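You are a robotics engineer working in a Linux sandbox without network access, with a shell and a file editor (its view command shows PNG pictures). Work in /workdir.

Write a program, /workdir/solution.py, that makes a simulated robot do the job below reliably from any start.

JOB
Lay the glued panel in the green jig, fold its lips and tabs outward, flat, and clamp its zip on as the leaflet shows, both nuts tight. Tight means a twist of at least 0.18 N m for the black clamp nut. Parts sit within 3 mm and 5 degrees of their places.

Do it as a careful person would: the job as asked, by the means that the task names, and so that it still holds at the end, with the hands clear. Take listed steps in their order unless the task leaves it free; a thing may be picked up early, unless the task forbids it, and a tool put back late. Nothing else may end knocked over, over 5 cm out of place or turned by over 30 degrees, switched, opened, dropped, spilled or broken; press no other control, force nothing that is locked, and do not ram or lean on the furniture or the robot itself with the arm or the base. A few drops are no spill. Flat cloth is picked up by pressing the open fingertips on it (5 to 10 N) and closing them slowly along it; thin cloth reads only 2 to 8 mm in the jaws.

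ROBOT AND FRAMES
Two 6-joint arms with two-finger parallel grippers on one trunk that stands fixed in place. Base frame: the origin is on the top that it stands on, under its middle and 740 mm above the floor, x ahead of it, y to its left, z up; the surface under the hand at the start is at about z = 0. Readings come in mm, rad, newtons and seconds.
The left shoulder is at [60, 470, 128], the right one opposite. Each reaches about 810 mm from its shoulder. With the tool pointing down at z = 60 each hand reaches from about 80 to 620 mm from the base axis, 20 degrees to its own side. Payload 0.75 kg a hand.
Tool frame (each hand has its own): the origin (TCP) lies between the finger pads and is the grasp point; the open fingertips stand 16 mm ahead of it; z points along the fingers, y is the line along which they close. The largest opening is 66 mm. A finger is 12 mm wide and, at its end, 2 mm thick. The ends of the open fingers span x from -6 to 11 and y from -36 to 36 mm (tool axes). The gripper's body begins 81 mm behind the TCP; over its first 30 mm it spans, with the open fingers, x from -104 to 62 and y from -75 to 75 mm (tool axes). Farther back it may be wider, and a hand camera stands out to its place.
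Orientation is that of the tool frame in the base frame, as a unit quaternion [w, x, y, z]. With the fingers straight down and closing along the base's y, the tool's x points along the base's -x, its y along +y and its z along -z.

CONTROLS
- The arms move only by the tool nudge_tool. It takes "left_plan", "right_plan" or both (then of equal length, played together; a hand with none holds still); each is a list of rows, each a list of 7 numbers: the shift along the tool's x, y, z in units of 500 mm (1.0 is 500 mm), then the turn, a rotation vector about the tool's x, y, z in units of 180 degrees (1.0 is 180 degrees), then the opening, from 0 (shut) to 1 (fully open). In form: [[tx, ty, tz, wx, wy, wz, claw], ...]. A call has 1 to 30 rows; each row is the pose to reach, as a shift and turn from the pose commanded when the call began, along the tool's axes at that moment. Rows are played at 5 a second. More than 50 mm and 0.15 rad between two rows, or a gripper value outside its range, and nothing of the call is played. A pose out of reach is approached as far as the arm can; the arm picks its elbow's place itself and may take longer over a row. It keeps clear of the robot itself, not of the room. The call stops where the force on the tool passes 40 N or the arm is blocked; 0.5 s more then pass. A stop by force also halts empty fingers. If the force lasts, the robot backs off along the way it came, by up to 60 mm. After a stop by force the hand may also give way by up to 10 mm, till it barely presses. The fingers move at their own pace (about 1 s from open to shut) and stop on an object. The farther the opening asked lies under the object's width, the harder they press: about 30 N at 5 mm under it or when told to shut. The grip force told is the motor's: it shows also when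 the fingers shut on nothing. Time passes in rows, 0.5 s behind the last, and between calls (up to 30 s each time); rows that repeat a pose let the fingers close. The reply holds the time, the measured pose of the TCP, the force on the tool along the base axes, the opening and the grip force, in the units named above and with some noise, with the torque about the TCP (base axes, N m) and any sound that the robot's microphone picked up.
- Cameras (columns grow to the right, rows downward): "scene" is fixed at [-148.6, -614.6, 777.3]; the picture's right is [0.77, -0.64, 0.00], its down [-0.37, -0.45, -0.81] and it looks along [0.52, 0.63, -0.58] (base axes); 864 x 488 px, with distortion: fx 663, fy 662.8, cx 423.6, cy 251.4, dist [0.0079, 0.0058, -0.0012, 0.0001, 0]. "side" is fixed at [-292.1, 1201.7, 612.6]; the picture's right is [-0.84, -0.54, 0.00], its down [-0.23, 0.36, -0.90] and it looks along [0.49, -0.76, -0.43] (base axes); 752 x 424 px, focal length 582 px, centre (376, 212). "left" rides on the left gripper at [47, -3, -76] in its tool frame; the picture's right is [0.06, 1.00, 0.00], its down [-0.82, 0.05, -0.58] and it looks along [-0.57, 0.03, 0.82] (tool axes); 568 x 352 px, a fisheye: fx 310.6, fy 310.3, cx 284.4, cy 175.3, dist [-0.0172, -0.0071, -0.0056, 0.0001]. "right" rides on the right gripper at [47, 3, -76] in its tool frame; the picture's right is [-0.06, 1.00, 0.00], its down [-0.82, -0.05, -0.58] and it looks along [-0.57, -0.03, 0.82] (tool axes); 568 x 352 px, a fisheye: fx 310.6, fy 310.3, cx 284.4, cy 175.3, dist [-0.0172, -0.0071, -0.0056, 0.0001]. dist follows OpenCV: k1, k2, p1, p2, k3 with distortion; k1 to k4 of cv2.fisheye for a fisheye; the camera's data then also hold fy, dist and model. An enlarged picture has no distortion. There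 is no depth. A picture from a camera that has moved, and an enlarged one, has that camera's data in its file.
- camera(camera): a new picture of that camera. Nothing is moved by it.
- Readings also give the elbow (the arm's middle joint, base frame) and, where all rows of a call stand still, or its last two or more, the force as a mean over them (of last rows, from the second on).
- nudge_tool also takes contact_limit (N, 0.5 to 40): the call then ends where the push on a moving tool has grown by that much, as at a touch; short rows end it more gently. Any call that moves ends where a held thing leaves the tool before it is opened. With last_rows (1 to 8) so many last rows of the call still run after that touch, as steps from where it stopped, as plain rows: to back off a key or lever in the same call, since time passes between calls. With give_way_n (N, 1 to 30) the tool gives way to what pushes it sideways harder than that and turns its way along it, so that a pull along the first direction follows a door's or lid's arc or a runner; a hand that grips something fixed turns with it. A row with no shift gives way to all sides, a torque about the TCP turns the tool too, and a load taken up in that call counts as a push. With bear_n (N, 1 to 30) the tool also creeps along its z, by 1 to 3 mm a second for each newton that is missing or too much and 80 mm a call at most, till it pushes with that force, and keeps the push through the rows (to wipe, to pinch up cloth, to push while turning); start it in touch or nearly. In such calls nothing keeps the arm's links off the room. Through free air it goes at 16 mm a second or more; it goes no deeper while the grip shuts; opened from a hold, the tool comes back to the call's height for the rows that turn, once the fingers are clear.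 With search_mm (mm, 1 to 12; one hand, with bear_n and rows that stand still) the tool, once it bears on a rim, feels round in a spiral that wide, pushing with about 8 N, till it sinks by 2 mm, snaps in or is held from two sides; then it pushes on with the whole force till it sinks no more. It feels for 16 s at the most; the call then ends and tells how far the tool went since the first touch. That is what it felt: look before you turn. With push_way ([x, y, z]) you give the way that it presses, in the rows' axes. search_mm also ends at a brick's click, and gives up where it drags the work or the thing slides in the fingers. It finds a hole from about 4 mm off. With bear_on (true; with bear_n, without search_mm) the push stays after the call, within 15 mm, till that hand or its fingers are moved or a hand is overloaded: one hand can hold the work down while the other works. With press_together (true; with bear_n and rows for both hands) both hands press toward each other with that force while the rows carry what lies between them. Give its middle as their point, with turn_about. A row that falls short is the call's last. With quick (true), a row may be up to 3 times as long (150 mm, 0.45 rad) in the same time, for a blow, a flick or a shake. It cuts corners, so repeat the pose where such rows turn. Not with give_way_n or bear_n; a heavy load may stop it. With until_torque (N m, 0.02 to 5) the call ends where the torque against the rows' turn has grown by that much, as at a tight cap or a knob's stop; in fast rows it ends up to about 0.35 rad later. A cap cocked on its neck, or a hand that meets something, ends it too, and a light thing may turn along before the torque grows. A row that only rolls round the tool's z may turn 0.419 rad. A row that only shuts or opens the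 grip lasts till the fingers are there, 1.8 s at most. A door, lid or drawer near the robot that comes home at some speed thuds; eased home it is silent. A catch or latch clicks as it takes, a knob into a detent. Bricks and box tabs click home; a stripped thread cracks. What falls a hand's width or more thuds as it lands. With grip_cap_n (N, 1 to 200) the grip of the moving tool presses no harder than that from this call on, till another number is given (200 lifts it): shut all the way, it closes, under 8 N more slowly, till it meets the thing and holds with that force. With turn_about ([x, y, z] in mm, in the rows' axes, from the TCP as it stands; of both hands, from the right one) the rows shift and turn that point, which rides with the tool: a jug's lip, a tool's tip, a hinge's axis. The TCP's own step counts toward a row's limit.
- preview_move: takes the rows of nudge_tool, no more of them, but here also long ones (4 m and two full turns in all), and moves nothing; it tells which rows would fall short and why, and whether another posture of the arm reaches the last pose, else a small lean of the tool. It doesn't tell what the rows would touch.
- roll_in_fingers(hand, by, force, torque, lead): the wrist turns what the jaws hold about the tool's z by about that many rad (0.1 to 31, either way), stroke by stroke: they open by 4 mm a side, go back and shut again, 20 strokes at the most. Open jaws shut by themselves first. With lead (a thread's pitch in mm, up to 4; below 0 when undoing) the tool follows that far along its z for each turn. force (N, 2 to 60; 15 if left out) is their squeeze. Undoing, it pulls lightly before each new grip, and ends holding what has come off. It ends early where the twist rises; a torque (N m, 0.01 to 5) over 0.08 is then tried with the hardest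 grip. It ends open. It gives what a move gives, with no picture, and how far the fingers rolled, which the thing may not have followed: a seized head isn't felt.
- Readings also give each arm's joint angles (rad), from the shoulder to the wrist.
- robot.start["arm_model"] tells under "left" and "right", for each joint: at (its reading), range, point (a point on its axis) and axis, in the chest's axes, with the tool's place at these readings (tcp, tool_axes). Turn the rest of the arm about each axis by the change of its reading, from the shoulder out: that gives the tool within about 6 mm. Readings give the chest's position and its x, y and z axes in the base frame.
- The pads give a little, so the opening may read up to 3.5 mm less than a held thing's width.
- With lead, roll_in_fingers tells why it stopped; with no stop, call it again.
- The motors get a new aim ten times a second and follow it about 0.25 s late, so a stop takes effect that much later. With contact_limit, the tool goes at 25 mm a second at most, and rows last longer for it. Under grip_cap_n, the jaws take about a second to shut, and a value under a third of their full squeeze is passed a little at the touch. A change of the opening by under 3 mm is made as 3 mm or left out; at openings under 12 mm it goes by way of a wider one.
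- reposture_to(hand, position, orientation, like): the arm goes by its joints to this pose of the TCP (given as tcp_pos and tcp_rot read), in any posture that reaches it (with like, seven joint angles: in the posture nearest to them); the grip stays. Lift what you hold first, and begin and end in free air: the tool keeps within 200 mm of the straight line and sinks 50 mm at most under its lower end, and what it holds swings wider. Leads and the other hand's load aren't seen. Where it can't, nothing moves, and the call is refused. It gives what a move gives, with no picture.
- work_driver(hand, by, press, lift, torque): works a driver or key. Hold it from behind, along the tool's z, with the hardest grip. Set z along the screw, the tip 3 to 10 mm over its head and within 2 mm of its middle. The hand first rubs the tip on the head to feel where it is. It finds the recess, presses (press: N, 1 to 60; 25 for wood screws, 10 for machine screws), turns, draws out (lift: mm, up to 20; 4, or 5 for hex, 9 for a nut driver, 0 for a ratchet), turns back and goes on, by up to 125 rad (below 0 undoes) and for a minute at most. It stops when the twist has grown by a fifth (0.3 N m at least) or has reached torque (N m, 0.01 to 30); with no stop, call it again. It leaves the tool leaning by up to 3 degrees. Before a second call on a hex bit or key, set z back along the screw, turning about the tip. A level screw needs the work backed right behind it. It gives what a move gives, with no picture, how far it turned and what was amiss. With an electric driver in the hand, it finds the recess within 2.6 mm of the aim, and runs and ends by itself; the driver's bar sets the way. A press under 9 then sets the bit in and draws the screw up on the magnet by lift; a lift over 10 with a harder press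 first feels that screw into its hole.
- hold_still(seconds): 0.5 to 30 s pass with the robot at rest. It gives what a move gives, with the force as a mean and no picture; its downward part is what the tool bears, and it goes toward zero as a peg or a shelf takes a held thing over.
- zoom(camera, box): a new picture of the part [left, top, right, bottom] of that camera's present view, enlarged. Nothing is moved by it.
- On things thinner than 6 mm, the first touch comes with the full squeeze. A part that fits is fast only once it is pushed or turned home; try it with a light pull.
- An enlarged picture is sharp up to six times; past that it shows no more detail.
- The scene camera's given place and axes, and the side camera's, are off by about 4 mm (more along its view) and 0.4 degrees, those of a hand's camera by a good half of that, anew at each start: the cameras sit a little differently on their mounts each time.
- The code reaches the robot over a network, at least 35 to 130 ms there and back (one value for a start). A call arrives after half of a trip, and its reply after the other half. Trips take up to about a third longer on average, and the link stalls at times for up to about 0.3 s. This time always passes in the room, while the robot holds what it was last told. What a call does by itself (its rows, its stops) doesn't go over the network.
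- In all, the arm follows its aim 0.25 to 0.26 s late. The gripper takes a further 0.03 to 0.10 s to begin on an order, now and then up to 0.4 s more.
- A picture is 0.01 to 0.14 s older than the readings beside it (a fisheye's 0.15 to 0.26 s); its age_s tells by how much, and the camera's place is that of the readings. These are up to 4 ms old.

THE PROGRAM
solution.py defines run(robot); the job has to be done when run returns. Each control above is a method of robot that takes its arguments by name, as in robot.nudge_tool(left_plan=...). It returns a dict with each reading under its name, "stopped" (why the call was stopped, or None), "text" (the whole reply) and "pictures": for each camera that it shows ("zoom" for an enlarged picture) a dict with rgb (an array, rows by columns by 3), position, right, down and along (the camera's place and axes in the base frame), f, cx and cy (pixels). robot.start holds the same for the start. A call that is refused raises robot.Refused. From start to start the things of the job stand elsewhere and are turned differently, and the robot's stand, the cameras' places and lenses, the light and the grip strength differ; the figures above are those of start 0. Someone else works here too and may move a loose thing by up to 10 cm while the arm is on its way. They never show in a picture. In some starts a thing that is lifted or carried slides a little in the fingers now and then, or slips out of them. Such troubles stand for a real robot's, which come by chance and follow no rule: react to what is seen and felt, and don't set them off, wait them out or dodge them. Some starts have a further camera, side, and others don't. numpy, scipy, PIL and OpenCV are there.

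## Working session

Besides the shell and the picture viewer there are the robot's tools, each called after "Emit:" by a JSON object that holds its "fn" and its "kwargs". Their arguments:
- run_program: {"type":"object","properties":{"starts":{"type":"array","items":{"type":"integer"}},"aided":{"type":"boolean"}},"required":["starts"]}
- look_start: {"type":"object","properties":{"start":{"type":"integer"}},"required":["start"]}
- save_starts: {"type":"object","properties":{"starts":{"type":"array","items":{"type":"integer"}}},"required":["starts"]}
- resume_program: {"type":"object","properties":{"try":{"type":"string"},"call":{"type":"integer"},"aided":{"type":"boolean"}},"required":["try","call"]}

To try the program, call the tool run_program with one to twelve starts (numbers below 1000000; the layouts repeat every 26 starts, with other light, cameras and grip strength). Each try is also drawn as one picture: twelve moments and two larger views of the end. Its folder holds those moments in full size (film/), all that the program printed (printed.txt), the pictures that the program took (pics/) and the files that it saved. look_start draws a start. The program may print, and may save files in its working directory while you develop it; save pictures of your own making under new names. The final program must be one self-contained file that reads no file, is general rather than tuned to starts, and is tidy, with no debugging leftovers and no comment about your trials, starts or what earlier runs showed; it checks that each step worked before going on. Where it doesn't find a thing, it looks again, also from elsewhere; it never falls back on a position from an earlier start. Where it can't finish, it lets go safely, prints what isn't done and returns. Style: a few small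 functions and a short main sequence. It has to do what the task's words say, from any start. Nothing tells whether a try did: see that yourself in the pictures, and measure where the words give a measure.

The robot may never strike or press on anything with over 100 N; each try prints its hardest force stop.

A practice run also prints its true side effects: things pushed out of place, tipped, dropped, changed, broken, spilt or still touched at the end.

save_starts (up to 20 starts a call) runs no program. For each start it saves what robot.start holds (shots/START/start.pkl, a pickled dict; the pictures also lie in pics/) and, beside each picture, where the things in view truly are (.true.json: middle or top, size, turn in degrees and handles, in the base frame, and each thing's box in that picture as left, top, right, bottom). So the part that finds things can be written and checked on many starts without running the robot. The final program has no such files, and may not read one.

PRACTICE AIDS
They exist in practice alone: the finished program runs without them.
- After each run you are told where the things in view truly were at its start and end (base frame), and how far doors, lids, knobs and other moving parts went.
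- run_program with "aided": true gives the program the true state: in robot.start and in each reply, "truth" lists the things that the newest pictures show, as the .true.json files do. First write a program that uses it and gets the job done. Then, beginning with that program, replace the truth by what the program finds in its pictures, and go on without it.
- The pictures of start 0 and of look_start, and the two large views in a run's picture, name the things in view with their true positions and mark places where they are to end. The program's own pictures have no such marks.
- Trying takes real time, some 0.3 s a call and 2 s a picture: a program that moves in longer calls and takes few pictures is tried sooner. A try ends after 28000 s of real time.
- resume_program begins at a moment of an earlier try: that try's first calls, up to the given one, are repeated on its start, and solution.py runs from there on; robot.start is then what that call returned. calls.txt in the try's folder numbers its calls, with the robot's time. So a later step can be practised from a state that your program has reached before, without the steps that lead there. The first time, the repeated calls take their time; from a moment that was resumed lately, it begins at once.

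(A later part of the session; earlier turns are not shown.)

Emit:
{"fn": "run_program", "kwargs": {"starts": [286,289,292,294,296,299,301,303,305,307,309,311], "aided": true}}

```text
start 286: the program ran to its end; ended at 745 s after 424 calls; force stops 0; side effects: none; picture: runs/085_start286/film.png
truly, at the start (base frame, mm): glued purse panel middle [341.0, 488.0, 15.0], turned -89.0 degrees; black zip middle [383.0, -82.0, 17.0], turned -19.0 degrees; white stiffener frame middle [362.0, -144.0, 15.0], turned -19.0 degrees; red press pad middle [438.0, 169.0, 17.0], turned -92.0 degrees; press bar middle [502.0, 168.0, 18.0], turned -92.0 degrees; black clamp nut middle [187.0, 311.0, 8.0], turned 86.0 degrees; black clamp nut middle [575.0, 447.0, 8.0], turned 150.0 degrees; letter r type middle [388.0, -461.0, 20.0], turned 90.0 degrees; letter m type middle [442.0, -483.0, 20.0], turned -90.0 degrees; letter e type middle [388.0, -417.0, 20.0], turned -90.0 degrees; letter t type middle [442.0, -439.0, 20.0], turned -90.0 degrees; type board middle [415.0, -505.0, 5.0], turned -90.0 degrees; leaflet middle [609.0, -505.0, 133.0], turned -90.0 degrees; slotted plate middle [370.0, -315.0, 17.0], turned 0.0 degrees; plate rest middle [370.0, -315.0, 7.0], turned -90.0 degrees; lower window lip middle [365.0, 489.0, 19.0], turned to 68.0 degrees (shut 0.0, open 110.0)
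truly, at the end (base frame, mm): glued purse panel middle [305.0, 164.0, 21.0], turned -91.0 degrees; black zip middle [335.0, 165.0, 25.0], turned -90.0 degrees; white stiffener frame middle [335.0, 166.0, 24.0], turned -90.0 degrees; red press pad middle [335.0, 164.0, 28.0], turned -90.0 degrees; press bar middle [335.0, 165.0, 36.0], turned -90.0 degrees; black clamp nut middle [335.0, 30.0, 47.0], turned -62.0 degrees; black clamp nut middle [336.0, 300.0, 47.0], turned -35.0 degrees; panel rest middle [341.0, 488.0, 7.0], turned -89.0 degrees; letter r type middle [388.0, -461.0, 20.0], turned 90.0 degrees; letter e type middle [388.0, -417.0, 20.0], turned -90.0 degrees; type board middle [415.0, -505.0, 5.0], turned -90.0 degrees; letter m type middle [442.0, -483.0, 20.0], turned -90.0 degrees; letter t type middle [442.0, -439.0, 20.0], turned -90.0 degrees; slotted plate middle [370.0, -315.0, 17.0], turned 0.0 degrees; plate rest middle [370.0, -315.0, 7.0], turned -90.0 degrees; leaflet middle [609.0, -505.0, 133.0], turned -90.0 degrees
truly, parts that move: lower window lip turns from 0 (shut) to 110 (open) degrees: 68 at the start, -0 to 68 on the way, -0 at the end; upper window lip turns from 0 (shut) to 110 (open) degrees: 68 at the start, -0 to 68 on the way, -0 at the end; second end tab turns from 0 (shut) to 110 (open) degrees: 68 at the start, -0 to 68 on the way, -0 at the end; first end tab turns from 0 (shut) to 110 (open) degrees: 68 at the start, -0 to 68 on the way, -0 at the end

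start 289: the program ran to its end; ended at 774 s after 424 calls; force stops 0; side effects: none; picture: runs/085_start289/film.png
truly, at the start (base frame, mm): glued purse panel middle [320.0, 402.0, 15.0], turned -91.0 degrees; black zip middle [223.0, -78.0, 17.0], turned -23.0 degrees; white stiffener frame middle [197.0, -139.0, 15.0], turned -23.0 degrees; red press pad middle [428.0, 98.0, 17.0], turned -91.0 degrees; press bar middle [492.0, 97.0, 18.0], turned -91.0 degrees; black clamp nut middle [426.0, 416.0, 8.0], turned 67.0 degrees; black clamp nut middle [444.0, 296.0, 8.0], turned 142.0 degrees; letter e type middle [388.0, -467.0, 20.0], turned -90.0 degrees; letter r type middle [388.0, -511.0, 20.0], turned 90.0 degrees; letter t type middle [442.0, -489.0, 20.0], turned -90.0 degrees; letter m type middle [442.0, -533.0, 20.0], turned -90.0 degrees; slotted plate middle [370.0, -365.0, 17.0], turned 0.0 degrees; type board middle [415.0, -555.0, 5.0], turned -90.0 degrees; plate rest middle [370.0, -365.0, 7.0], turned -90.0 degrees; leaflet middle [609.0, -555.0, 133.0], turned -90.0 degrees; lower window lip middle [344.0, 401.0, 19.0], turned to 68.0 degrees (shut 0.0, open 110.0)
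truly, at the end (base frame, mm): glued purse panel middle [304.0, 116.0, 21.0], turned -90.0 degrees; black zip middle [335.0, 114.0, 25.0], turned -90.0 degrees; white stiffener frame middle [336.0, 116.0, 24.0], turned -90.0 degrees; red press pad middle [335.0, 114.0, 28.0], turned -90.0 degrees; press bar middle [335.0, 115.0, 36.0], turned -90.0 degrees; black clamp nut middle [336.0, 250.0, 47.0], turned 77.0 degrees; black clamp nut middle [336.0, -20.0, 47.0], turned -5.0 degrees; panel rest middle [320.0, 402.0, 7.0], turned -91.0 degrees; letter e type middle [388.0, -467.0, 20.0], turned -90.0 degrees; letter r type middle [388.0, -511.0, 20.0], turned 90.0 degrees; slotted plate middle [370.0, -365.0, 17.0], turned 0.0 degrees; plate rest middle [370.0, -365.0, 7.0], turned -90.0 degrees; letter t type middle [442.0, -489.0, 20.0], turned -90.0 degrees; letter m type middle [442.0, -533.0, 20.0], turned -90.0 degrees; type board middle [415.0, -555.0, 5.0], turned -90.0 degrees; leaflet middle [609.0, -555.0, 133.0], turned -90.0 degrees
truly, parts that move: lower window lip turns from 0 (shut) to 110 (open) degrees: 68 at the start, -0 to 68 on the way, -0 at the end; upper window lip turns from 0 (shut) to 110 (open) degrees: 68 at the start, -0 to 68 on the way, -0 at the end; second end tab turns from 0 (shut) to 110 (open) degrees: 68 at the start, -0 to 68 on the way, -0 at the end; first end tab turns from 0 (shut) to 110 (open) degrees: 68 at the start, -0 to 68 on the way, -0 at the end

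start 292: the program ran to its end; ended at 747 s after 416 calls; force stops 0; side effects: none; picture: runs/085_start292/film.png
truly, at the start (base frame, mm): glued purse panel middle [276.0, 423.0, 15.0], turned -104.0 degrees; black zip middle [324.0, -134.0, 17.0], turned 25.0 degrees; white stiffener frame middle [351.0, -194.0, 15.0], turned 25.0 degrees; red press pad middle [438.0, 115.0, 17.0], turned -90.0 degrees; press bar middle [502.0, 115.0, 18.0], turned -90.0 degrees; black clamp nut middle [444.0, 322.0, 8.0], turned -79.0 degrees; black clamp nut middle [447.0, 408.0, 8.0], turned 74.0 degrees; zip rest middle [337.0, -164.0, 7.0], turned -65.0 degrees; upper window lip middle [312.0, 414.0, 19.0], turned to 68.0 degrees (shut 0.0, open 110.0); lower window lip middle [299.0, 417.0, 19.0], turned to 68.0 degrees (shut 0.0, open 110.0); first end tab middle [325.0, 499.0, 18.0], turned to 68.0 degrees (shut 0.0, open 110.0); second end tab middle [285.0, 332.0, 18.0], turned to 68.0 degrees (shut 0.0, open 110.0); panel rest middle [276.0, 423.0, 7.0], turned -104.0 degrees; bar rest middle [470.0, 115.0, 7.0], turned -90.0 degrees; leaflet middle [638.0, 123.0, 133.0], turned -91.0 degrees; slotted plate middle [370.0, -365.0, 17.0], turned 0.0 degrees
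truly, at the end (base frame, mm): glued purse panel middle [305.0, 115.0, 21.0], turned -90.0 degrees; black zip middle [335.0, 115.0, 25.0], turned -90.0 degrees; white stiffener frame middle [334.0, 115.0, 24.0], turned 90.0 degrees; red press pad middle [335.0, 114.0, 28.0], turned -90.0 degrees; press bar middle [335.0, 116.0, 36.0], turned -90.0 degrees; black clamp nut middle [336.0, 250.0, 47.0], turned -146.0 degrees; black clamp nut middle [336.0, -20.0, 47.0], turned -2.0 degrees; letter e type middle [388.0, -467.0, 20.0], turned -90.0 degrees; panel rest middle [276.0, 423.0, 7.0], turned -104.0 degrees; letter r type middle [388.0, -511.0, 20.0], turned 90.0 degrees; slotted plate middle [370.0, -365.0, 17.0], turned 0.0 degrees; plate rest middle [370.0, -365.0, 7.0], turned -90.0 degrees; letter t type middle [442.0, -489.0, 20.0], turned -90.0 degrees; letter m type middle [442.0, -533.0, 20.0], turned -90.0 degrees; type board middle [415.0, -555.0, 5.0], turned -90.0 degrees; leaflet middle [609.0, -555.0, 133.0], turned -90.0 degrees
truly, parts that move: upper window lip turns from 0 (shut) to 110 (open) degrees: 68 at the start, -0 to 68 on the way, -0 at the end; lower window lip turns from 0 (shut) to 110 (open) degrees: 68 at the start, -0 to 68 on the way, -0 at the end; first end tab turns from 0 (shut) to 110 (open) degrees: 68 at the start, -0 to 68 on the way, -0 at the end; second end tab turns from 0 (shut) to 110 (open) degrees: 68 at the start, -0 to 68 on the way, -0 at the end

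start 294: the program ran to its end; ended at 772 s after 420 calls; force stops 0; side effects: none; picture: runs/085_start294/film.png
truly, at the start (base frame, mm): glued purse panel middle [287.0, 515.0, 15.0], turned -101.0 degrees; black zip middle [397.0, -34.0, 17.0], turned -19.0 degrees; white stiffener frame middle [375.0, -96.0, 15.0], turned -19.0 degrees; red press pad middle [438.0, 215.0, 17.0], turned -90.0 degrees; press bar middle [502.0, 215.0, 18.0], turned -90.0 degrees; black clamp nut middle [479.0, 526.0, 8.0], turned 110.0 degrees; black clamp nut middle [248.0, 236.0, 8.0], turned -157.0 degrees; letter m type middle [442.0, -433.0, 20.0], turned -90.0 degrees; letter r type middle [388.0, -411.0, 20.0], turned 90.0 degrees; type board middle [415.0, -455.0, 5.0], turned -90.0 degrees; letter t type middle [442.0, -389.0, 20.0], turned -90.0 degrees; letter e type middle [388.0, -367.0, 20.0], turned -90.0 degrees; leaflet middle [609.0, -455.0, 133.0], turned -90.0 degrees; slotted plate middle [370.0, -265.0, 17.0], turned 0.0 degrees; plate rest middle [370.0, -265.0, 7.0], turned -90.0 degrees; upper window lip middle [324.0, 508.0, 19.0], turned to 68.0 degrees (shut 0.0, open 110.0)
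truly, at the end (base frame, mm): glued purse panel middle [304.0, 214.0, 21.0], turned -90.0 degrees; black zip middle [335.0, 216.0, 25.0], turned -90.0 degrees; white stiffener frame middle [335.0, 215.0, 24.0], turned -90.0 degrees; red press pad middle [335.0, 214.0, 28.0], turned -90.0 degrees; press bar middle [335.0, 214.0, 36.0], turned -90.0 degrees; black clamp nut middle [336.0, 350.0, 47.0], turned 16.0 degrees; black clamp nut middle [335.0, 80.0, 47.0], turned 165.0 degrees; panel rest middle [287.0, 515.0, 7.0], turned -101.0 degrees; letter r type middle [388.0, -411.0, 20.0], turned 90.0 degrees; letter e type middle [388.0, -367.0, 20.0], turned -90.0 degrees; type board middle [415.0, -455.0, 5.0], turned -90.0 degrees; letter m type middle [442.0, -433.0, 20.0], turned -90.0 degrees; letter t type middle [442.0, -389.0, 20.0], turned -90.0 degrees; slotted plate middle [370.0, -265.0, 17.0], turned 0.0 degrees; plate rest middle [370.0, -265.0, 7.0], turned -90.0 degrees; lower window lip middle [327.0, 214.0, 22.0], turned to -0.0 degrees (shut 0.0, open 110.0)
truly, parts that move: upper window lip turns from 0 (shut) to 110 (open) degrees: 68 at the start, -0 to 68 on the way, -0 at the end; lower window lip turns from 0 (shut) to 110 (open) degrees: 68 at the start, -0 to 68 on the way, -0 at the end; second end tab turns from 0 (shut) to 110 (open) degrees: 68 at the start, -0 to 68 on the way, -0 at the end; first end tab turns from 0 (shut) to 110 (open) degrees: 68 at the start, -0 to 68 on the way, -0 at the end

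start 296: the program ran to its end; ended at 746 s after 410 calls; force stops 0; side effects: none; picture: runs/085_start296/film.png
truly, at the start (base frame, mm): glued purse panel middle [299.0, 475.0, 15.0], turned -82.0 degrees; black zip middle [196.0, -60.0, 17.0], turned -9.0 degrees; white stiffener frame middle [185.0, -125.0, 15.0], turned -9.0 degrees; red press pad middle [376.0, 145.0, 17.0], turned -90.0 degrees; press bar middle [440.0, 145.0, 18.0], turned -90.0 degrees; black clamp nut middle [177.0, 357.0, 8.0], turned 15.0 degrees; black clamp nut middle [497.0, 444.0, 8.0], turned 108.0 degrees; letter m type middle [392.0, -483.0, 20.0], turned -90.0 degrees; letter t type middle [392.0, -439.0, 20.0], turned -90.0 degrees; letter r type middle [338.0, -461.0, 20.0], turned 90.0 degrees; leaflet middle [559.0, -505.0, 133.0], turned -90.0 degrees; letter e type middle [338.0, -417.0, 20.0], turned -90.0 degrees; type board middle [365.0, -505.0, 5.0], turned -90.0 degrees; slotted plate middle [320.0, -315.0, 17.0], turned 0.0 degrees; plate rest middle [320.0, -315.0, 7.0], turned -90.0 degrees; lower window lip middle [322.0, 479.0, 19.0], turned to 68.0 degrees (shut 0.0, open 110.0)
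truly, at the end (base frame, mm): glued purse panel middle [255.0, 165.0, 21.0], turned -90.0 degrees; black zip middle [286.0, 164.0, 25.0], turned -90.0 degrees; white stiffener frame middle [286.0, 165.0, 24.0], turned -90.0 degrees; red press pad middle [285.0, 165.0, 28.0], turned -90.0 degrees; press bar middle [286.0, 164.0, 36.0], turned -90.0 degrees; black clamp nut middle [286.0, 30.0, 47.0], turned -20.0 degrees; black clamp nut middle [286.0, 300.0, 47.0], turned -85.0 degrees; letter r type middle [338.0, -461.0, 20.0], turned 90.0 degrees; panel rest middle [299.0, 475.0, 7.0], turned -82.0 degrees; letter e type middle [338.0, -417.0, 20.0], turned -90.0 degrees; letter m type middle [392.0, -483.0, 20.0], turned -90.0 degrees; letter t type middle [392.0, -439.0, 20.0], turned -90.0 degrees; type board middle [365.0, -505.0, 5.0], turned -90.0 degrees; slotted plate middle [320.0, -315.0, 17.0], turned 0.0 degrees; plate rest middle [320.0, -315.0, 7.0], turned -90.0 degrees; leaflet middle [559.0, -505.0, 133.0], turned -90.0 degrees
truly, parts that move: lower window lip turns from 0 (shut) to 110 (open) degrees: 68 at the start, -0 to 68 on the way, -0 at the end; upper window lip turns from 0 (shut) to 110 (open) degrees: 68 at the start, -0 to 68 on the way, -0 at the end; second end tab turns from 0 (shut) to 110 (open) degrees: 68 at the start, -0 to 68 on the way, -0 at the end; first end tab turns from 0 (shut) to 110 (open) degrees: 68 at the start, -0 to 68 on the way, -0 at the end

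start 299: the program ran to its end; ended at 771 s after 433 calls; force stops 0; side effects: none; picture: runs/085_start299/film.png
truly, at the start (base frame, mm): glued purse panel middle [262.0, 396.0, 15.0], turned -81.0 degrees; black zip middle [360.0, -141.0, 17.0], turned -4.0 degrees; white stiffener frame middle [355.0, -207.0, 15.0], turned -4.0 degrees; red press pad middle [436.0, 108.0, 17.0], turned -91.0 degrees; press bar middle [500.0, 107.0, 18.0], turned -91.0 degrees; black clamp nut middle [382.0, 466.0, 8.0], turned -14.0 degrees; black clamp nut middle [451.0, 340.0, 8.0], turned 118.0 degrees; letter e type middle [388.0, -467.0, 20.0], turned -90.0 degrees; letter r type middle [388.0, -511.0, 20.0], turned 90.0 degrees; letter t type middle [442.0, -489.0, 20.0], turned -90.0 degrees; letter m type middle [442.0, -533.0, 20.0], turned -90.0 degrees; slotted plate middle [370.0, -365.0, 17.0], turned 0.0 degrees; type board middle [415.0, -555.0, 5.0], turned -90.0 degrees; plate rest middle [370.0, -365.0, 7.0], turned -90.0 degrees; leaflet middle [609.0, -555.0, 133.0], turned -90.0 degrees; lower window lip middle [286.0, 399.0, 19.0], turned to 68.0 degrees (shut 0.0, open 110.0)
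truly, at the end (base frame, mm): glued purse panel middle [305.0, 116.0, 21.0], turned -90.0 degrees; black zip middle [336.0, 115.0, 25.0], turned -90.0 degrees; white stiffener frame middle [336.0, 116.0, 24.0], turned -91.0 degrees; red press pad middle [336.0, 115.0, 28.0], turned -90.0 degrees; press bar middle [335.0, 114.0, 36.0], turned -90.0 degrees; black clamp nut middle [336.0, -20.0, 47.0], turned -124.0 degrees; black clamp nut middle [335.0, 250.0, 47.0], turned 135.0 degrees; letter e type middle [388.0, -467.0, 20.0], turned -90.0 degrees; letter r type middle [388.0, -511.0, 20.0], turned 90.0 degrees; panel rest middle [262.0, 396.0, 7.0], turned -81.0 degrees; slotted plate middle [370.0, -365.0, 17.0], turned 0.0 degrees; plate rest middle [370.0, -365.0, 7.0], turned -90.0 degrees; letter t type middle [442.0, -489.0, 20.0], turned -90.0 degrees; letter m type middle [442.0, -533.0, 20.0], turned -90.0 degrees; type board middle [415.0, -555.0, 5.0], turned -90.0 degrees; leaflet middle [609.0, -555.0, 133.0], turned -90.0 degrees
truly, parts that move: lower window lip turns from 0 (shut) to 110 (open) degrees: 68 at the start, -0 to 68 on the way, -0 at the end; upper window lip turns from 0 (shut) to 110 (open) degrees: 68 at the start, -0 to 68 on the way, -0 at the end; second end tab turns from 0 (shut) to 110 (open) degrees: 68 at the start, -0 to 68 on the way, -0 at the end; first end tab turns from 0 (shut) to 110 (open) degrees: 68 at the start, -0 to 68 on the way, -0 at the end

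start 301: the program ran to its end; ended at 759 s after 418 calls; force stops 0; side effects: none; picture: runs/085_start301/film.png
truly, at the start (base frame, mm): glued purse panel middle [287.0, 427.0, 15.0], turned -84.0 degrees; black zip middle [263.0, -145.0, 17.0], turned 10.0 degrees; white stiffener frame middle [275.0, -210.0, 15.0], turned 10.0 degrees; red press pad middle [429.0, 95.0, 17.0], turned -88.0 degrees; press bar middle [493.0, 98.0, 18.0], turned -88.0 degrees; black clamp nut middle [403.0, 345.0, 8.0], turned -91.0 degrees; black clamp nut middle [568.0, 457.0, 8.0], turned 107.0 degrees; letter e type middle [388.0, -467.0, 20.0], turned -90.0 degrees; letter r type middle [388.0, -511.0, 20.0], turned 90.0 degrees; letter t type middle [442.0, -489.0, 20.0], turned -90.0 degrees; letter m type middle [442.0, -533.0, 20.0], turned -90.0 degrees; slotted plate middle [370.0, -365.0, 17.0], turned 0.0 degrees; type board middle [415.0, -555.0, 5.0], turned -90.0 degrees; plate rest middle [370.0, -365.0, 7.0], turned -90.0 degrees; leaflet middle [609.0, -555.0, 133.0], turned -90.0 degrees; lower window lip middle [311.0, 429.0, 19.0], turned to 68.0 degrees (shut 0.0, open 110.0)
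truly, at the end (base frame, mm): glued purse panel middle [306.0, 114.0, 21.0], turned -90.0 degrees; black zip middle [335.0, 114.0, 25.0], turned -90.0 degrees; white stiffener frame middle [335.0, 115.0, 24.0], turned 90.0 degrees; red press pad middle [335.0, 114.0, 28.0], turned -90.0 degrees; press bar middle [335.0, 114.0, 36.0], turned -90.0 degrees; black clamp nut middle [336.0, -20.0, 47.0], turned -162.0 degrees; black clamp nut middle [335.0, 250.0, 47.0], turned -65.0 degrees; panel rest middle [288.0, 427.0, 7.0], turned -84.0 degrees; letter e type middle [388.0, -467.0, 20.0], turned -90.0 degrees; letter r type middle [388.0, -511.0, 20.0], turned 90.0 degrees; slotted plate middle [370.0, -365.0, 17.0], turned 0.0 degrees; plate rest middle [370.0, -365.0, 7.0], turned -90.0 degrees; letter t type middle [442.0, -489.0, 20.0], turned -90.0 degrees; letter m type middle [442.0, -533.0, 20.0], turned -90.0 degrees; type board middle [415.0, -555.0, 5.0], turned -90.0 degrees; leaflet middle [609.0, -555.0, 133.0], turned -90.0 degrees
truly, parts that move: lower window lip turns from 0 (shut) to 110 (open) degrees: 68 at the start, -0 to 68 on the way, -0 at the end; upper window lip turns from 0 (shut) to 110 (open) degrees: 68 at the start, -0 to 68.1 on the way, -0 at the end; second end tab turns from 0 (shut) to 110 (open) degrees: 68 at the start, -0 to 68 on the way, -0 at the end; first end tab turns from 0 (shut) to 110 (open) degrees: 68 at the start, -0 to 68 on the way, -0 at the end

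start 303: the program ran to its end; ended at 861 s after 485 calls; force stops 0; side effects: none; picture: runs/085_start303/film.png
truly, at the start (base frame, mm): glued purse panel middle [251.0, 453.0, 15.0], turned -88.0 degrees; black zip middle [413.0, -71.0, 17.0], turned -13.0 degrees; white stiffener frame middle [398.0, -136.0, 15.0], turned -13.0 degrees; red press pad middle [438.0, 165.0, 17.0], turned -90.0 degrees; press bar middle [502.0, 165.0, 18.0], turned -90.0 degrees; black clamp nut middle [430.0, 356.0, 8.0], turned -73.0 degrees; black clamp nut middle [382.0, 415.0, 8.0], turned -16.0 degrees; letter r type middle [388.0, -461.0, 20.0], turned 90.0 degrees; letter m type middle [442.0, -483.0, 20.0], turned -90.0 degrees; letter e type middle [388.0, -417.0, 20.0], turned -90.0 degrees; letter t type middle [442.0, -439.0, 20.0], turned -90.0 degrees; type board middle [415.0, -505.0, 5.0], turned -90.0 degrees; leaflet middle [609.0, -505.0, 133.0], turned -90.0 degrees; slotted plate middle [370.0, -315.0, 17.0], turned 0.0 degrees; plate rest middle [370.0, -315.0, 7.0], turned -90.0 degrees; lower window lip middle [275.0, 453.0, 19.0], turned to 68.0 degrees (shut 0.0, open 110.0)
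truly, at the end (base frame, mm): glued purse panel middle [304.0, 164.0, 21.0], turned -90.0 degrees; black zip middle [336.0, 165.0, 25.0], turned -90.0 degrees; white stiffener frame middle [335.0, 165.0, 24.0], turned -90.0 degrees; red press pad middle [336.0, 164.0, 28.0], turned -90.0 degrees; press bar middle [336.0, 164.0, 36.0], turned -90.0 degrees; black clamp nut middle [335.0, 30.0, 47.0], turned -158.0 degrees; black clamp nut middle [335.0, 300.0, 47.0], turned -61.0 degrees; panel rest middle [251.0, 453.0, 7.0], turned -88.0 degrees; letter r type middle [388.0, -461.0, 20.0], turned 90.0 degrees; letter e type middle [388.0, -417.0, 20.0], turned -90.0 degrees; type board middle [415.0, -505.0, 5.0], turned -90.0 degrees; letter m type middle [442.0, -483.0, 20.0], turned -90.0 degrees; letter t type middle [442.0, -439.0, 20.0], turned -90.0 degrees; slotted plate middle [370.0, -315.0, 17.0], turned 0.0 degrees; plate rest middle [370.0, -315.0, 7.0], turned -90.0 degrees; leaflet middle [609.0, -505.0, 133.0], turned -90.0 degrees
truly, parts that move: lower window lip turns from 0 (shut) to 110 (open) degrees: 68 at the start, -0 to 68 on the way, -0 at the end; upper window lip turns from 0 (shut) to 110 (open) degrees: 68 at the start, -0 to 68 on the way, -0 at the end; second end tab turns from 0 (shut) to 110 (open) degrees: 68 at the start, -0 to 68 on the way, -0 at the end; first end tab turns from 0 (shut) to 110 (open) degrees: 68 at the start, -0 to 68 on the way, -0 at the end

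start 305: the program ran to its end; ended at 873 s after 476 calls; force stops 0; side effects: none; picture: runs/085_start305/film.png
truly, at the start (base frame, mm): glued purse panel middle [324.0, 404.0, 15.0], turned -88.0 degrees; black zip middle [260.0, -108.0, 17.0], turned -29.0 degrees; white stiffener frame middle [228.0, -166.0, 15.0], turned -29.0 degrees; red press pad middle [426.0, 148.0, 17.0], turned -92.0 degrees; press bar middle [490.0, 145.0, 18.0], turned -92.0 degrees; black clamp nut middle [556.0, 441.0, 8.0], turned 142.0 degrees; black clamp nut middle [494.0, 395.0, 8.0], turned -96.0 degrees; letter e type middle [388.0, -467.0, 20.0], turned -90.0 degrees; letter r type middle [388.0, -511.0, 20.0], turned 90.0 degrees; letter t type middle [442.0, -489.0, 20.0], turned -90.0 degrees; letter m type middle [442.0, -533.0, 20.0], turned -90.0 degrees; slotted plate middle [370.0, -365.0, 17.0], turned 0.0 degrees; type board middle [415.0, -555.0, 5.0], turned -90.0 degrees; plate rest middle [370.0, -365.0, 7.0], turned -90.0 degrees; lower window lip middle [348.0, 405.0, 19.0], turned to 68.0 degrees (shut 0.0, open 110.0); upper window lip middle [361.0, 405.0, 19.0], turned to 68.0 degrees (shut 0.0, open 110.0)
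truly, at the end (base frame, mm): glued purse panel middle [304.0, 115.0, 21.0], turned -90.0 degrees; black zip middle [336.0, 116.0, 25.0], turned -90.0 degrees; white stiffener frame middle [335.0, 114.0, 24.0], turned -90.0 degrees; red press pad middle [336.0, 114.0, 28.0], turned -90.0 degrees; press bar middle [335.0, 115.0, 36.0], turned -90.0 degrees; black clamp nut middle [336.0, 250.0, 47.0], turned -32.0 degrees; black clamp nut middle [336.0, -20.0, 47.0], turned 116.0 degrees; panel rest middle [324.0, 404.0, 7.0], turned -88.0 degrees; letter e type middle [388.0, -467.0, 20.0], turned -90.0 degrees; letter r type middle [388.0, -511.0, 20.0], turned 90.0 degrees; slotted plate middle [370.0, -365.0, 17.0], turned 0.0 degrees; plate rest middle [370.0, -365.0, 7.0], turned -90.0 degrees; letter t type middle [442.0, -489.0, 20.0], turned -90.0 degrees; letter m type middle [442.0, -533.0, 20.0], turned -90.0 degrees; type board middle [415.0, -555.0, 5.0], turned -90.0 degrees; leaflet middle [609.0, -555.0, 133.0], turned -90.0 degrees
truly, parts that move: lower window lip turns from 0 (shut) to 110 (open) degrees: 68 at the start, -0 to 68 on the way, -0 at the end; upper window lip turns from 0 (shut) to 110 (open) degrees: 68 at the start, -0 to 68 on the way, -0 at the end; second end tab turns from 0 (shut) to 110 (open) degrees: 68 at the start, -0 to 68 on the way, 0 at the end; first end tab turns from 0 (shut) to 110 (open) degrees: 68 at the start, -0 to 68 on the way, -0 at the end

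start 307: the program ran to its end; ended at 815 s after 485 calls; force stops 0; side effects: none; picture: runs/085_start307/film.png
truly, at the start (base frame, mm): glued purse panel middle [235.0, 428.0, 15.0], turned -94.0 degrees; black zip middle [225.0, -82.0, 17.0], turned -28.0 degrees; white stiffener frame middle [194.0, -140.0, 15.0], turned -28.0 degrees; red press pad middle [432.0, 100.0, 17.0], turned -86.0 degrees; press bar middle [496.0, 104.0, 18.0], turned -86.0 degrees; black clamp nut middle [352.0, 445.0, 8.0], turned -101.0 degrees; black clamp nut middle [399.0, 392.0, 8.0], turned 64.0 degrees; letter e type middle [388.0, -467.0, 20.0], turned -90.0 degrees; letter r type middle [388.0, -511.0, 20.0], turned 90.0 degrees; letter t type middle [442.0, -489.0, 20.0], turned -90.0 degrees; letter m type middle [442.0, -533.0, 20.0], turned -90.0 degrees; slotted plate middle [370.0, -365.0, 17.0], turned 0.0 degrees; type board middle [415.0, -555.0, 5.0], turned -90.0 degrees; plate rest middle [370.0, -365.0, 7.0], turned -90.0 degrees; leaflet middle [609.0, -555.0, 133.0], turned -90.0 degrees; upper window lip middle [272.0, 425.0, 19.0], turned to 68.0 degrees (shut 0.0, open 110.0)
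truly, at the end (base frame, mm): glued purse panel middle [304.0, 115.0, 21.0], turned -90.0 degrees; black zip middle [335.0, 115.0, 25.0], turned -90.0 degrees; white stiffener frame middle [335.0, 115.0, 24.0], turned -90.0 degrees; red press pad middle [336.0, 114.0, 28.0], turned -90.0 degrees; press bar middle [335.0, 116.0, 36.0], turned -90.0 degrees; black clamp nut middle [336.0, 250.0, 47.0], turned -168.0 degrees; black clamp nut middle [335.0, -20.0, 47.0], turned 105.0 degrees; letter e type middle [388.0, -467.0, 20.0], turned -90.0 degrees; letter r type middle [388.0, -511.0, 20.0], turned 90.0 degrees; panel rest middle [235.0, 428.0, 7.0], turned -94.0 degrees; slotted plate middle [370.0, -365.0, 17.0], turned 0.0 degrees; plate rest middle [370.0, -365.0, 7.0], turned -90.0 degrees; letter t type middle [442.0, -489.0, 20.0], turned -90.0 degrees; letter m type middle [442.0, -533.0, 20.0], turned -90.0 degrees; type board middle [415.0, -555.0, 5.0], turned -90.0 degrees; leaflet middle [609.0, -555.0, 133.0], turned -90.0 degrees
truly, parts that move: upper window lip turns from 0 (shut) to 110 (open) degrees: 68 at the start, -0 to 68 on the way, -0 at the end; lower window lip turns from 0 (shut) to 110 (open) degrees: 68 at the start, -0 to 68 on the way, -0 at the end; second end tab turns from 0 (shut) to 110 (open) degrees: 68 at the start, -0 to 68 on the way, -0 at the end; first end tab turns from 0 (shut) to 110 (open) degrees: 68 at the start, -0 to 68 on the way, -0 at the end

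start 309: the program ran to its end; ended at 755 s after 434 calls; force stops 0; side effects: none; picture: runs/085_start309/film.png
truly, at the start (base frame, mm): glued purse panel middle [279.0, 397.0, 15.0], turned -87.0 degrees; black zip middle [340.0, -147.0, 17.0], turned -6.0 degrees; white stiffener frame middle [334.0, -213.0, 15.0], turned -6.0 degrees; red press pad middle [431.0, 114.0, 17.0], turned -91.0 degrees; press bar middle [495.0, 113.0, 18.0], turned -91.0 degrees; black clamp nut middle [391.0, 398.0, 8.0], turned 103.0 degrees; black clamp nut middle [416.0, 465.0, 8.0], turned -5.0 degrees; letter e type middle [388.0, -467.0, 20.0], turned -90.0 degrees; letter r type middle [388.0, -511.0, 20.0], turned 90.0 degrees; letter t type middle [442.0, -489.0, 20.0], turned -90.0 degrees; letter m type middle [442.0, -533.0, 20.0], turned -90.0 degrees; slotted plate middle [370.0, -365.0, 17.0], turned 0.0 degrees; type board middle [415.0, -555.0, 5.0], turned -90.0 degrees; plate rest middle [370.0, -365.0, 7.0], turned -90.0 degrees; leaflet middle [609.0, -555.0, 133.0], turned -90.0 degrees; lower window lip middle [303.0, 398.0, 19.0], turned to 68.0 degrees (shut 0.0, open 110.0)
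truly, at the end (base frame, mm): glued purse panel middle [305.0, 114.0, 21.0], turned -91.0 degrees; black zip middle [335.0, 116.0, 25.0], turned -90.0 degrees; white stiffener frame middle [335.0, 116.0, 24.0], turned -90.0 degrees; red press pad middle [336.0, 115.0, 28.0], turned -90.0 degrees; press bar middle [335.0, 114.0, 36.0], turned -90.0 degrees; black clamp nut middle [336.0, 250.0, 47.0], turned 47.0 degrees; black clamp nut middle [336.0, -20.0, 47.0], turned -97.0 degrees; letter e type middle [388.0, -467.0, 20.0], turned -90.0 degrees; panel rest middle [279.0, 397.0, 7.0], turned -87.0 degrees; letter r type middle [388.0, -511.0, 20.0], turned 90.0 degrees; slotted plate middle [370.0, -365.0, 17.0], turned 0.0 degrees; plate rest middle [370.0, -365.0, 7.0], turned -90.0 degrees; letter t type middle [442.0, -489.0, 20.0], turned -90.0 degrees; letter m type middle [442.0, -533.0, 20.0], turned -90.0 degrees; type board middle [415.0, -555.0, 5.0], turned -90.0 degrees; leaflet middle [609.0, -555.0, 133.0], turned -90.0 degrees
truly, parts that move: lower window lip turns from 0 (shut) to 110 (open) degrees: 68 at the start, -0 to 68 on the way, -0 at the end; upper window lip turns from 0 (shut) to 110 (open) degrees: 68 at the start, -0 to 68 on the way, -0 at the end; second end tab turns from 0 (shut) to 110 (open) degrees: 68 at the start, -0 to 68 on the way, -0 at the end; first end tab turns from 0 (shut) to 110 (open) degrees: 68 at the start, -0 to 68 on the way, -0 at the end

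start 311: the program ran to its end; ended at 732 s after 423 calls; force stops 0; side effects: none; picture: runs/085_start311/film.png
truly, at the start (base frame, mm): glued purse panel middle [313.0, 466.0, 15.0], turned -87.0 degrees; black zip middle [277.0, -52.0, 17.0], turned 15.0 degrees; white stiffener frame middle [294.0, -116.0, 15.0], turned 15.0 degrees; red press pad middle [426.0, 180.0, 17.0], turned -89.0 degrees; press bar middle [490.0, 181.0, 18.0], turned -89.0 degrees; black clamp nut middle [568.0, 437.0, 8.0], turned -151.0 degrees; black clamp nut middle [490.0, 482.0, 8.0], turned -9.0 degrees; letter r type middle [388.0, -461.0, 20.0], turned 90.0 degrees; letter m type middle [442.0, -483.0, 20.0], turned -90.0 degrees; letter e type middle [388.0, -417.0, 20.0], turned -90.0 degrees; letter t type middle [442.0, -439.0, 20.0], turned -90.0 degrees; type board middle [415.0, -505.0, 5.0], turned -90.0 degrees; leaflet middle [609.0, -505.0, 133.0], turned -90.0 degrees; slotted plate middle [370.0, -315.0, 17.0], turned 0.0 degrees; plate rest middle [370.0, -315.0, 7.0], turned -90.0 degrees; lower window lip middle [337.0, 467.0, 19.0], turned to 68.0 degrees (shut 0.0, open 110.0)
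truly, at the end (base frame, mm): glued purse panel middle [305.0, 164.0, 21.0], turned -90.0 degrees; black zip middle [336.0, 164.0, 25.0], turned -90.0 degrees; white stiffener frame middle [336.0, 166.0, 24.0], turned -90.0 degrees; red press pad middle [335.0, 164.0, 28.0], turned -90.0 degrees; press bar middle [336.0, 164.0, 36.0], turned -90.0 degrees; black clamp nut middle [335.0, 300.0, 47.0], turned 12.0 degrees; black clamp nut middle [335.0, 30.0, 47.0], turned -110.0 degrees; panel rest middle [313.0, 466.0, 7.0], turned -87.0 degrees; letter r type middle [388.0, -461.0, 20.0], turned 90.0 degrees; letter e type middle [388.0, -417.0, 20.0], turned -90.0 degrees; type board middle [415.0, -505.0, 5.0], turned -90.0 degrees; letter m type middle [442.0, -483.0, 20.0], turned -90.0 degrees; letter t type middle [442.0, -439.0, 20.0], turned -90.0 degrees; slotted plate middle [370.0, -315.0, 17.0], turned 0.0 degrees; plate rest middle [370.0, -315.0, 7.0], turned -90.0 degrees; leaflet middle [609.0, -505.0, 133.0], turned -90.0 degrees
truly, parts that move: lower window lip turns from 0 (shut) to 110 (open) degrees: 68 at the start, -0 to 68 on the way, -0 at the end; upper window lip turns from 0 (shut) to 110 (open) degrees: 68 at the start, -0 to 68 on the way, -0 at the end; second end tab turns from 0 (shut) to 110 (open) degrees: 68 at the start, -0 to 68 on the way, -0 at the end; first end tab turns from 0 (shut) to 110 (open) degrees: 68 at the start, -0 to 68 on the way, -0 at the end
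```

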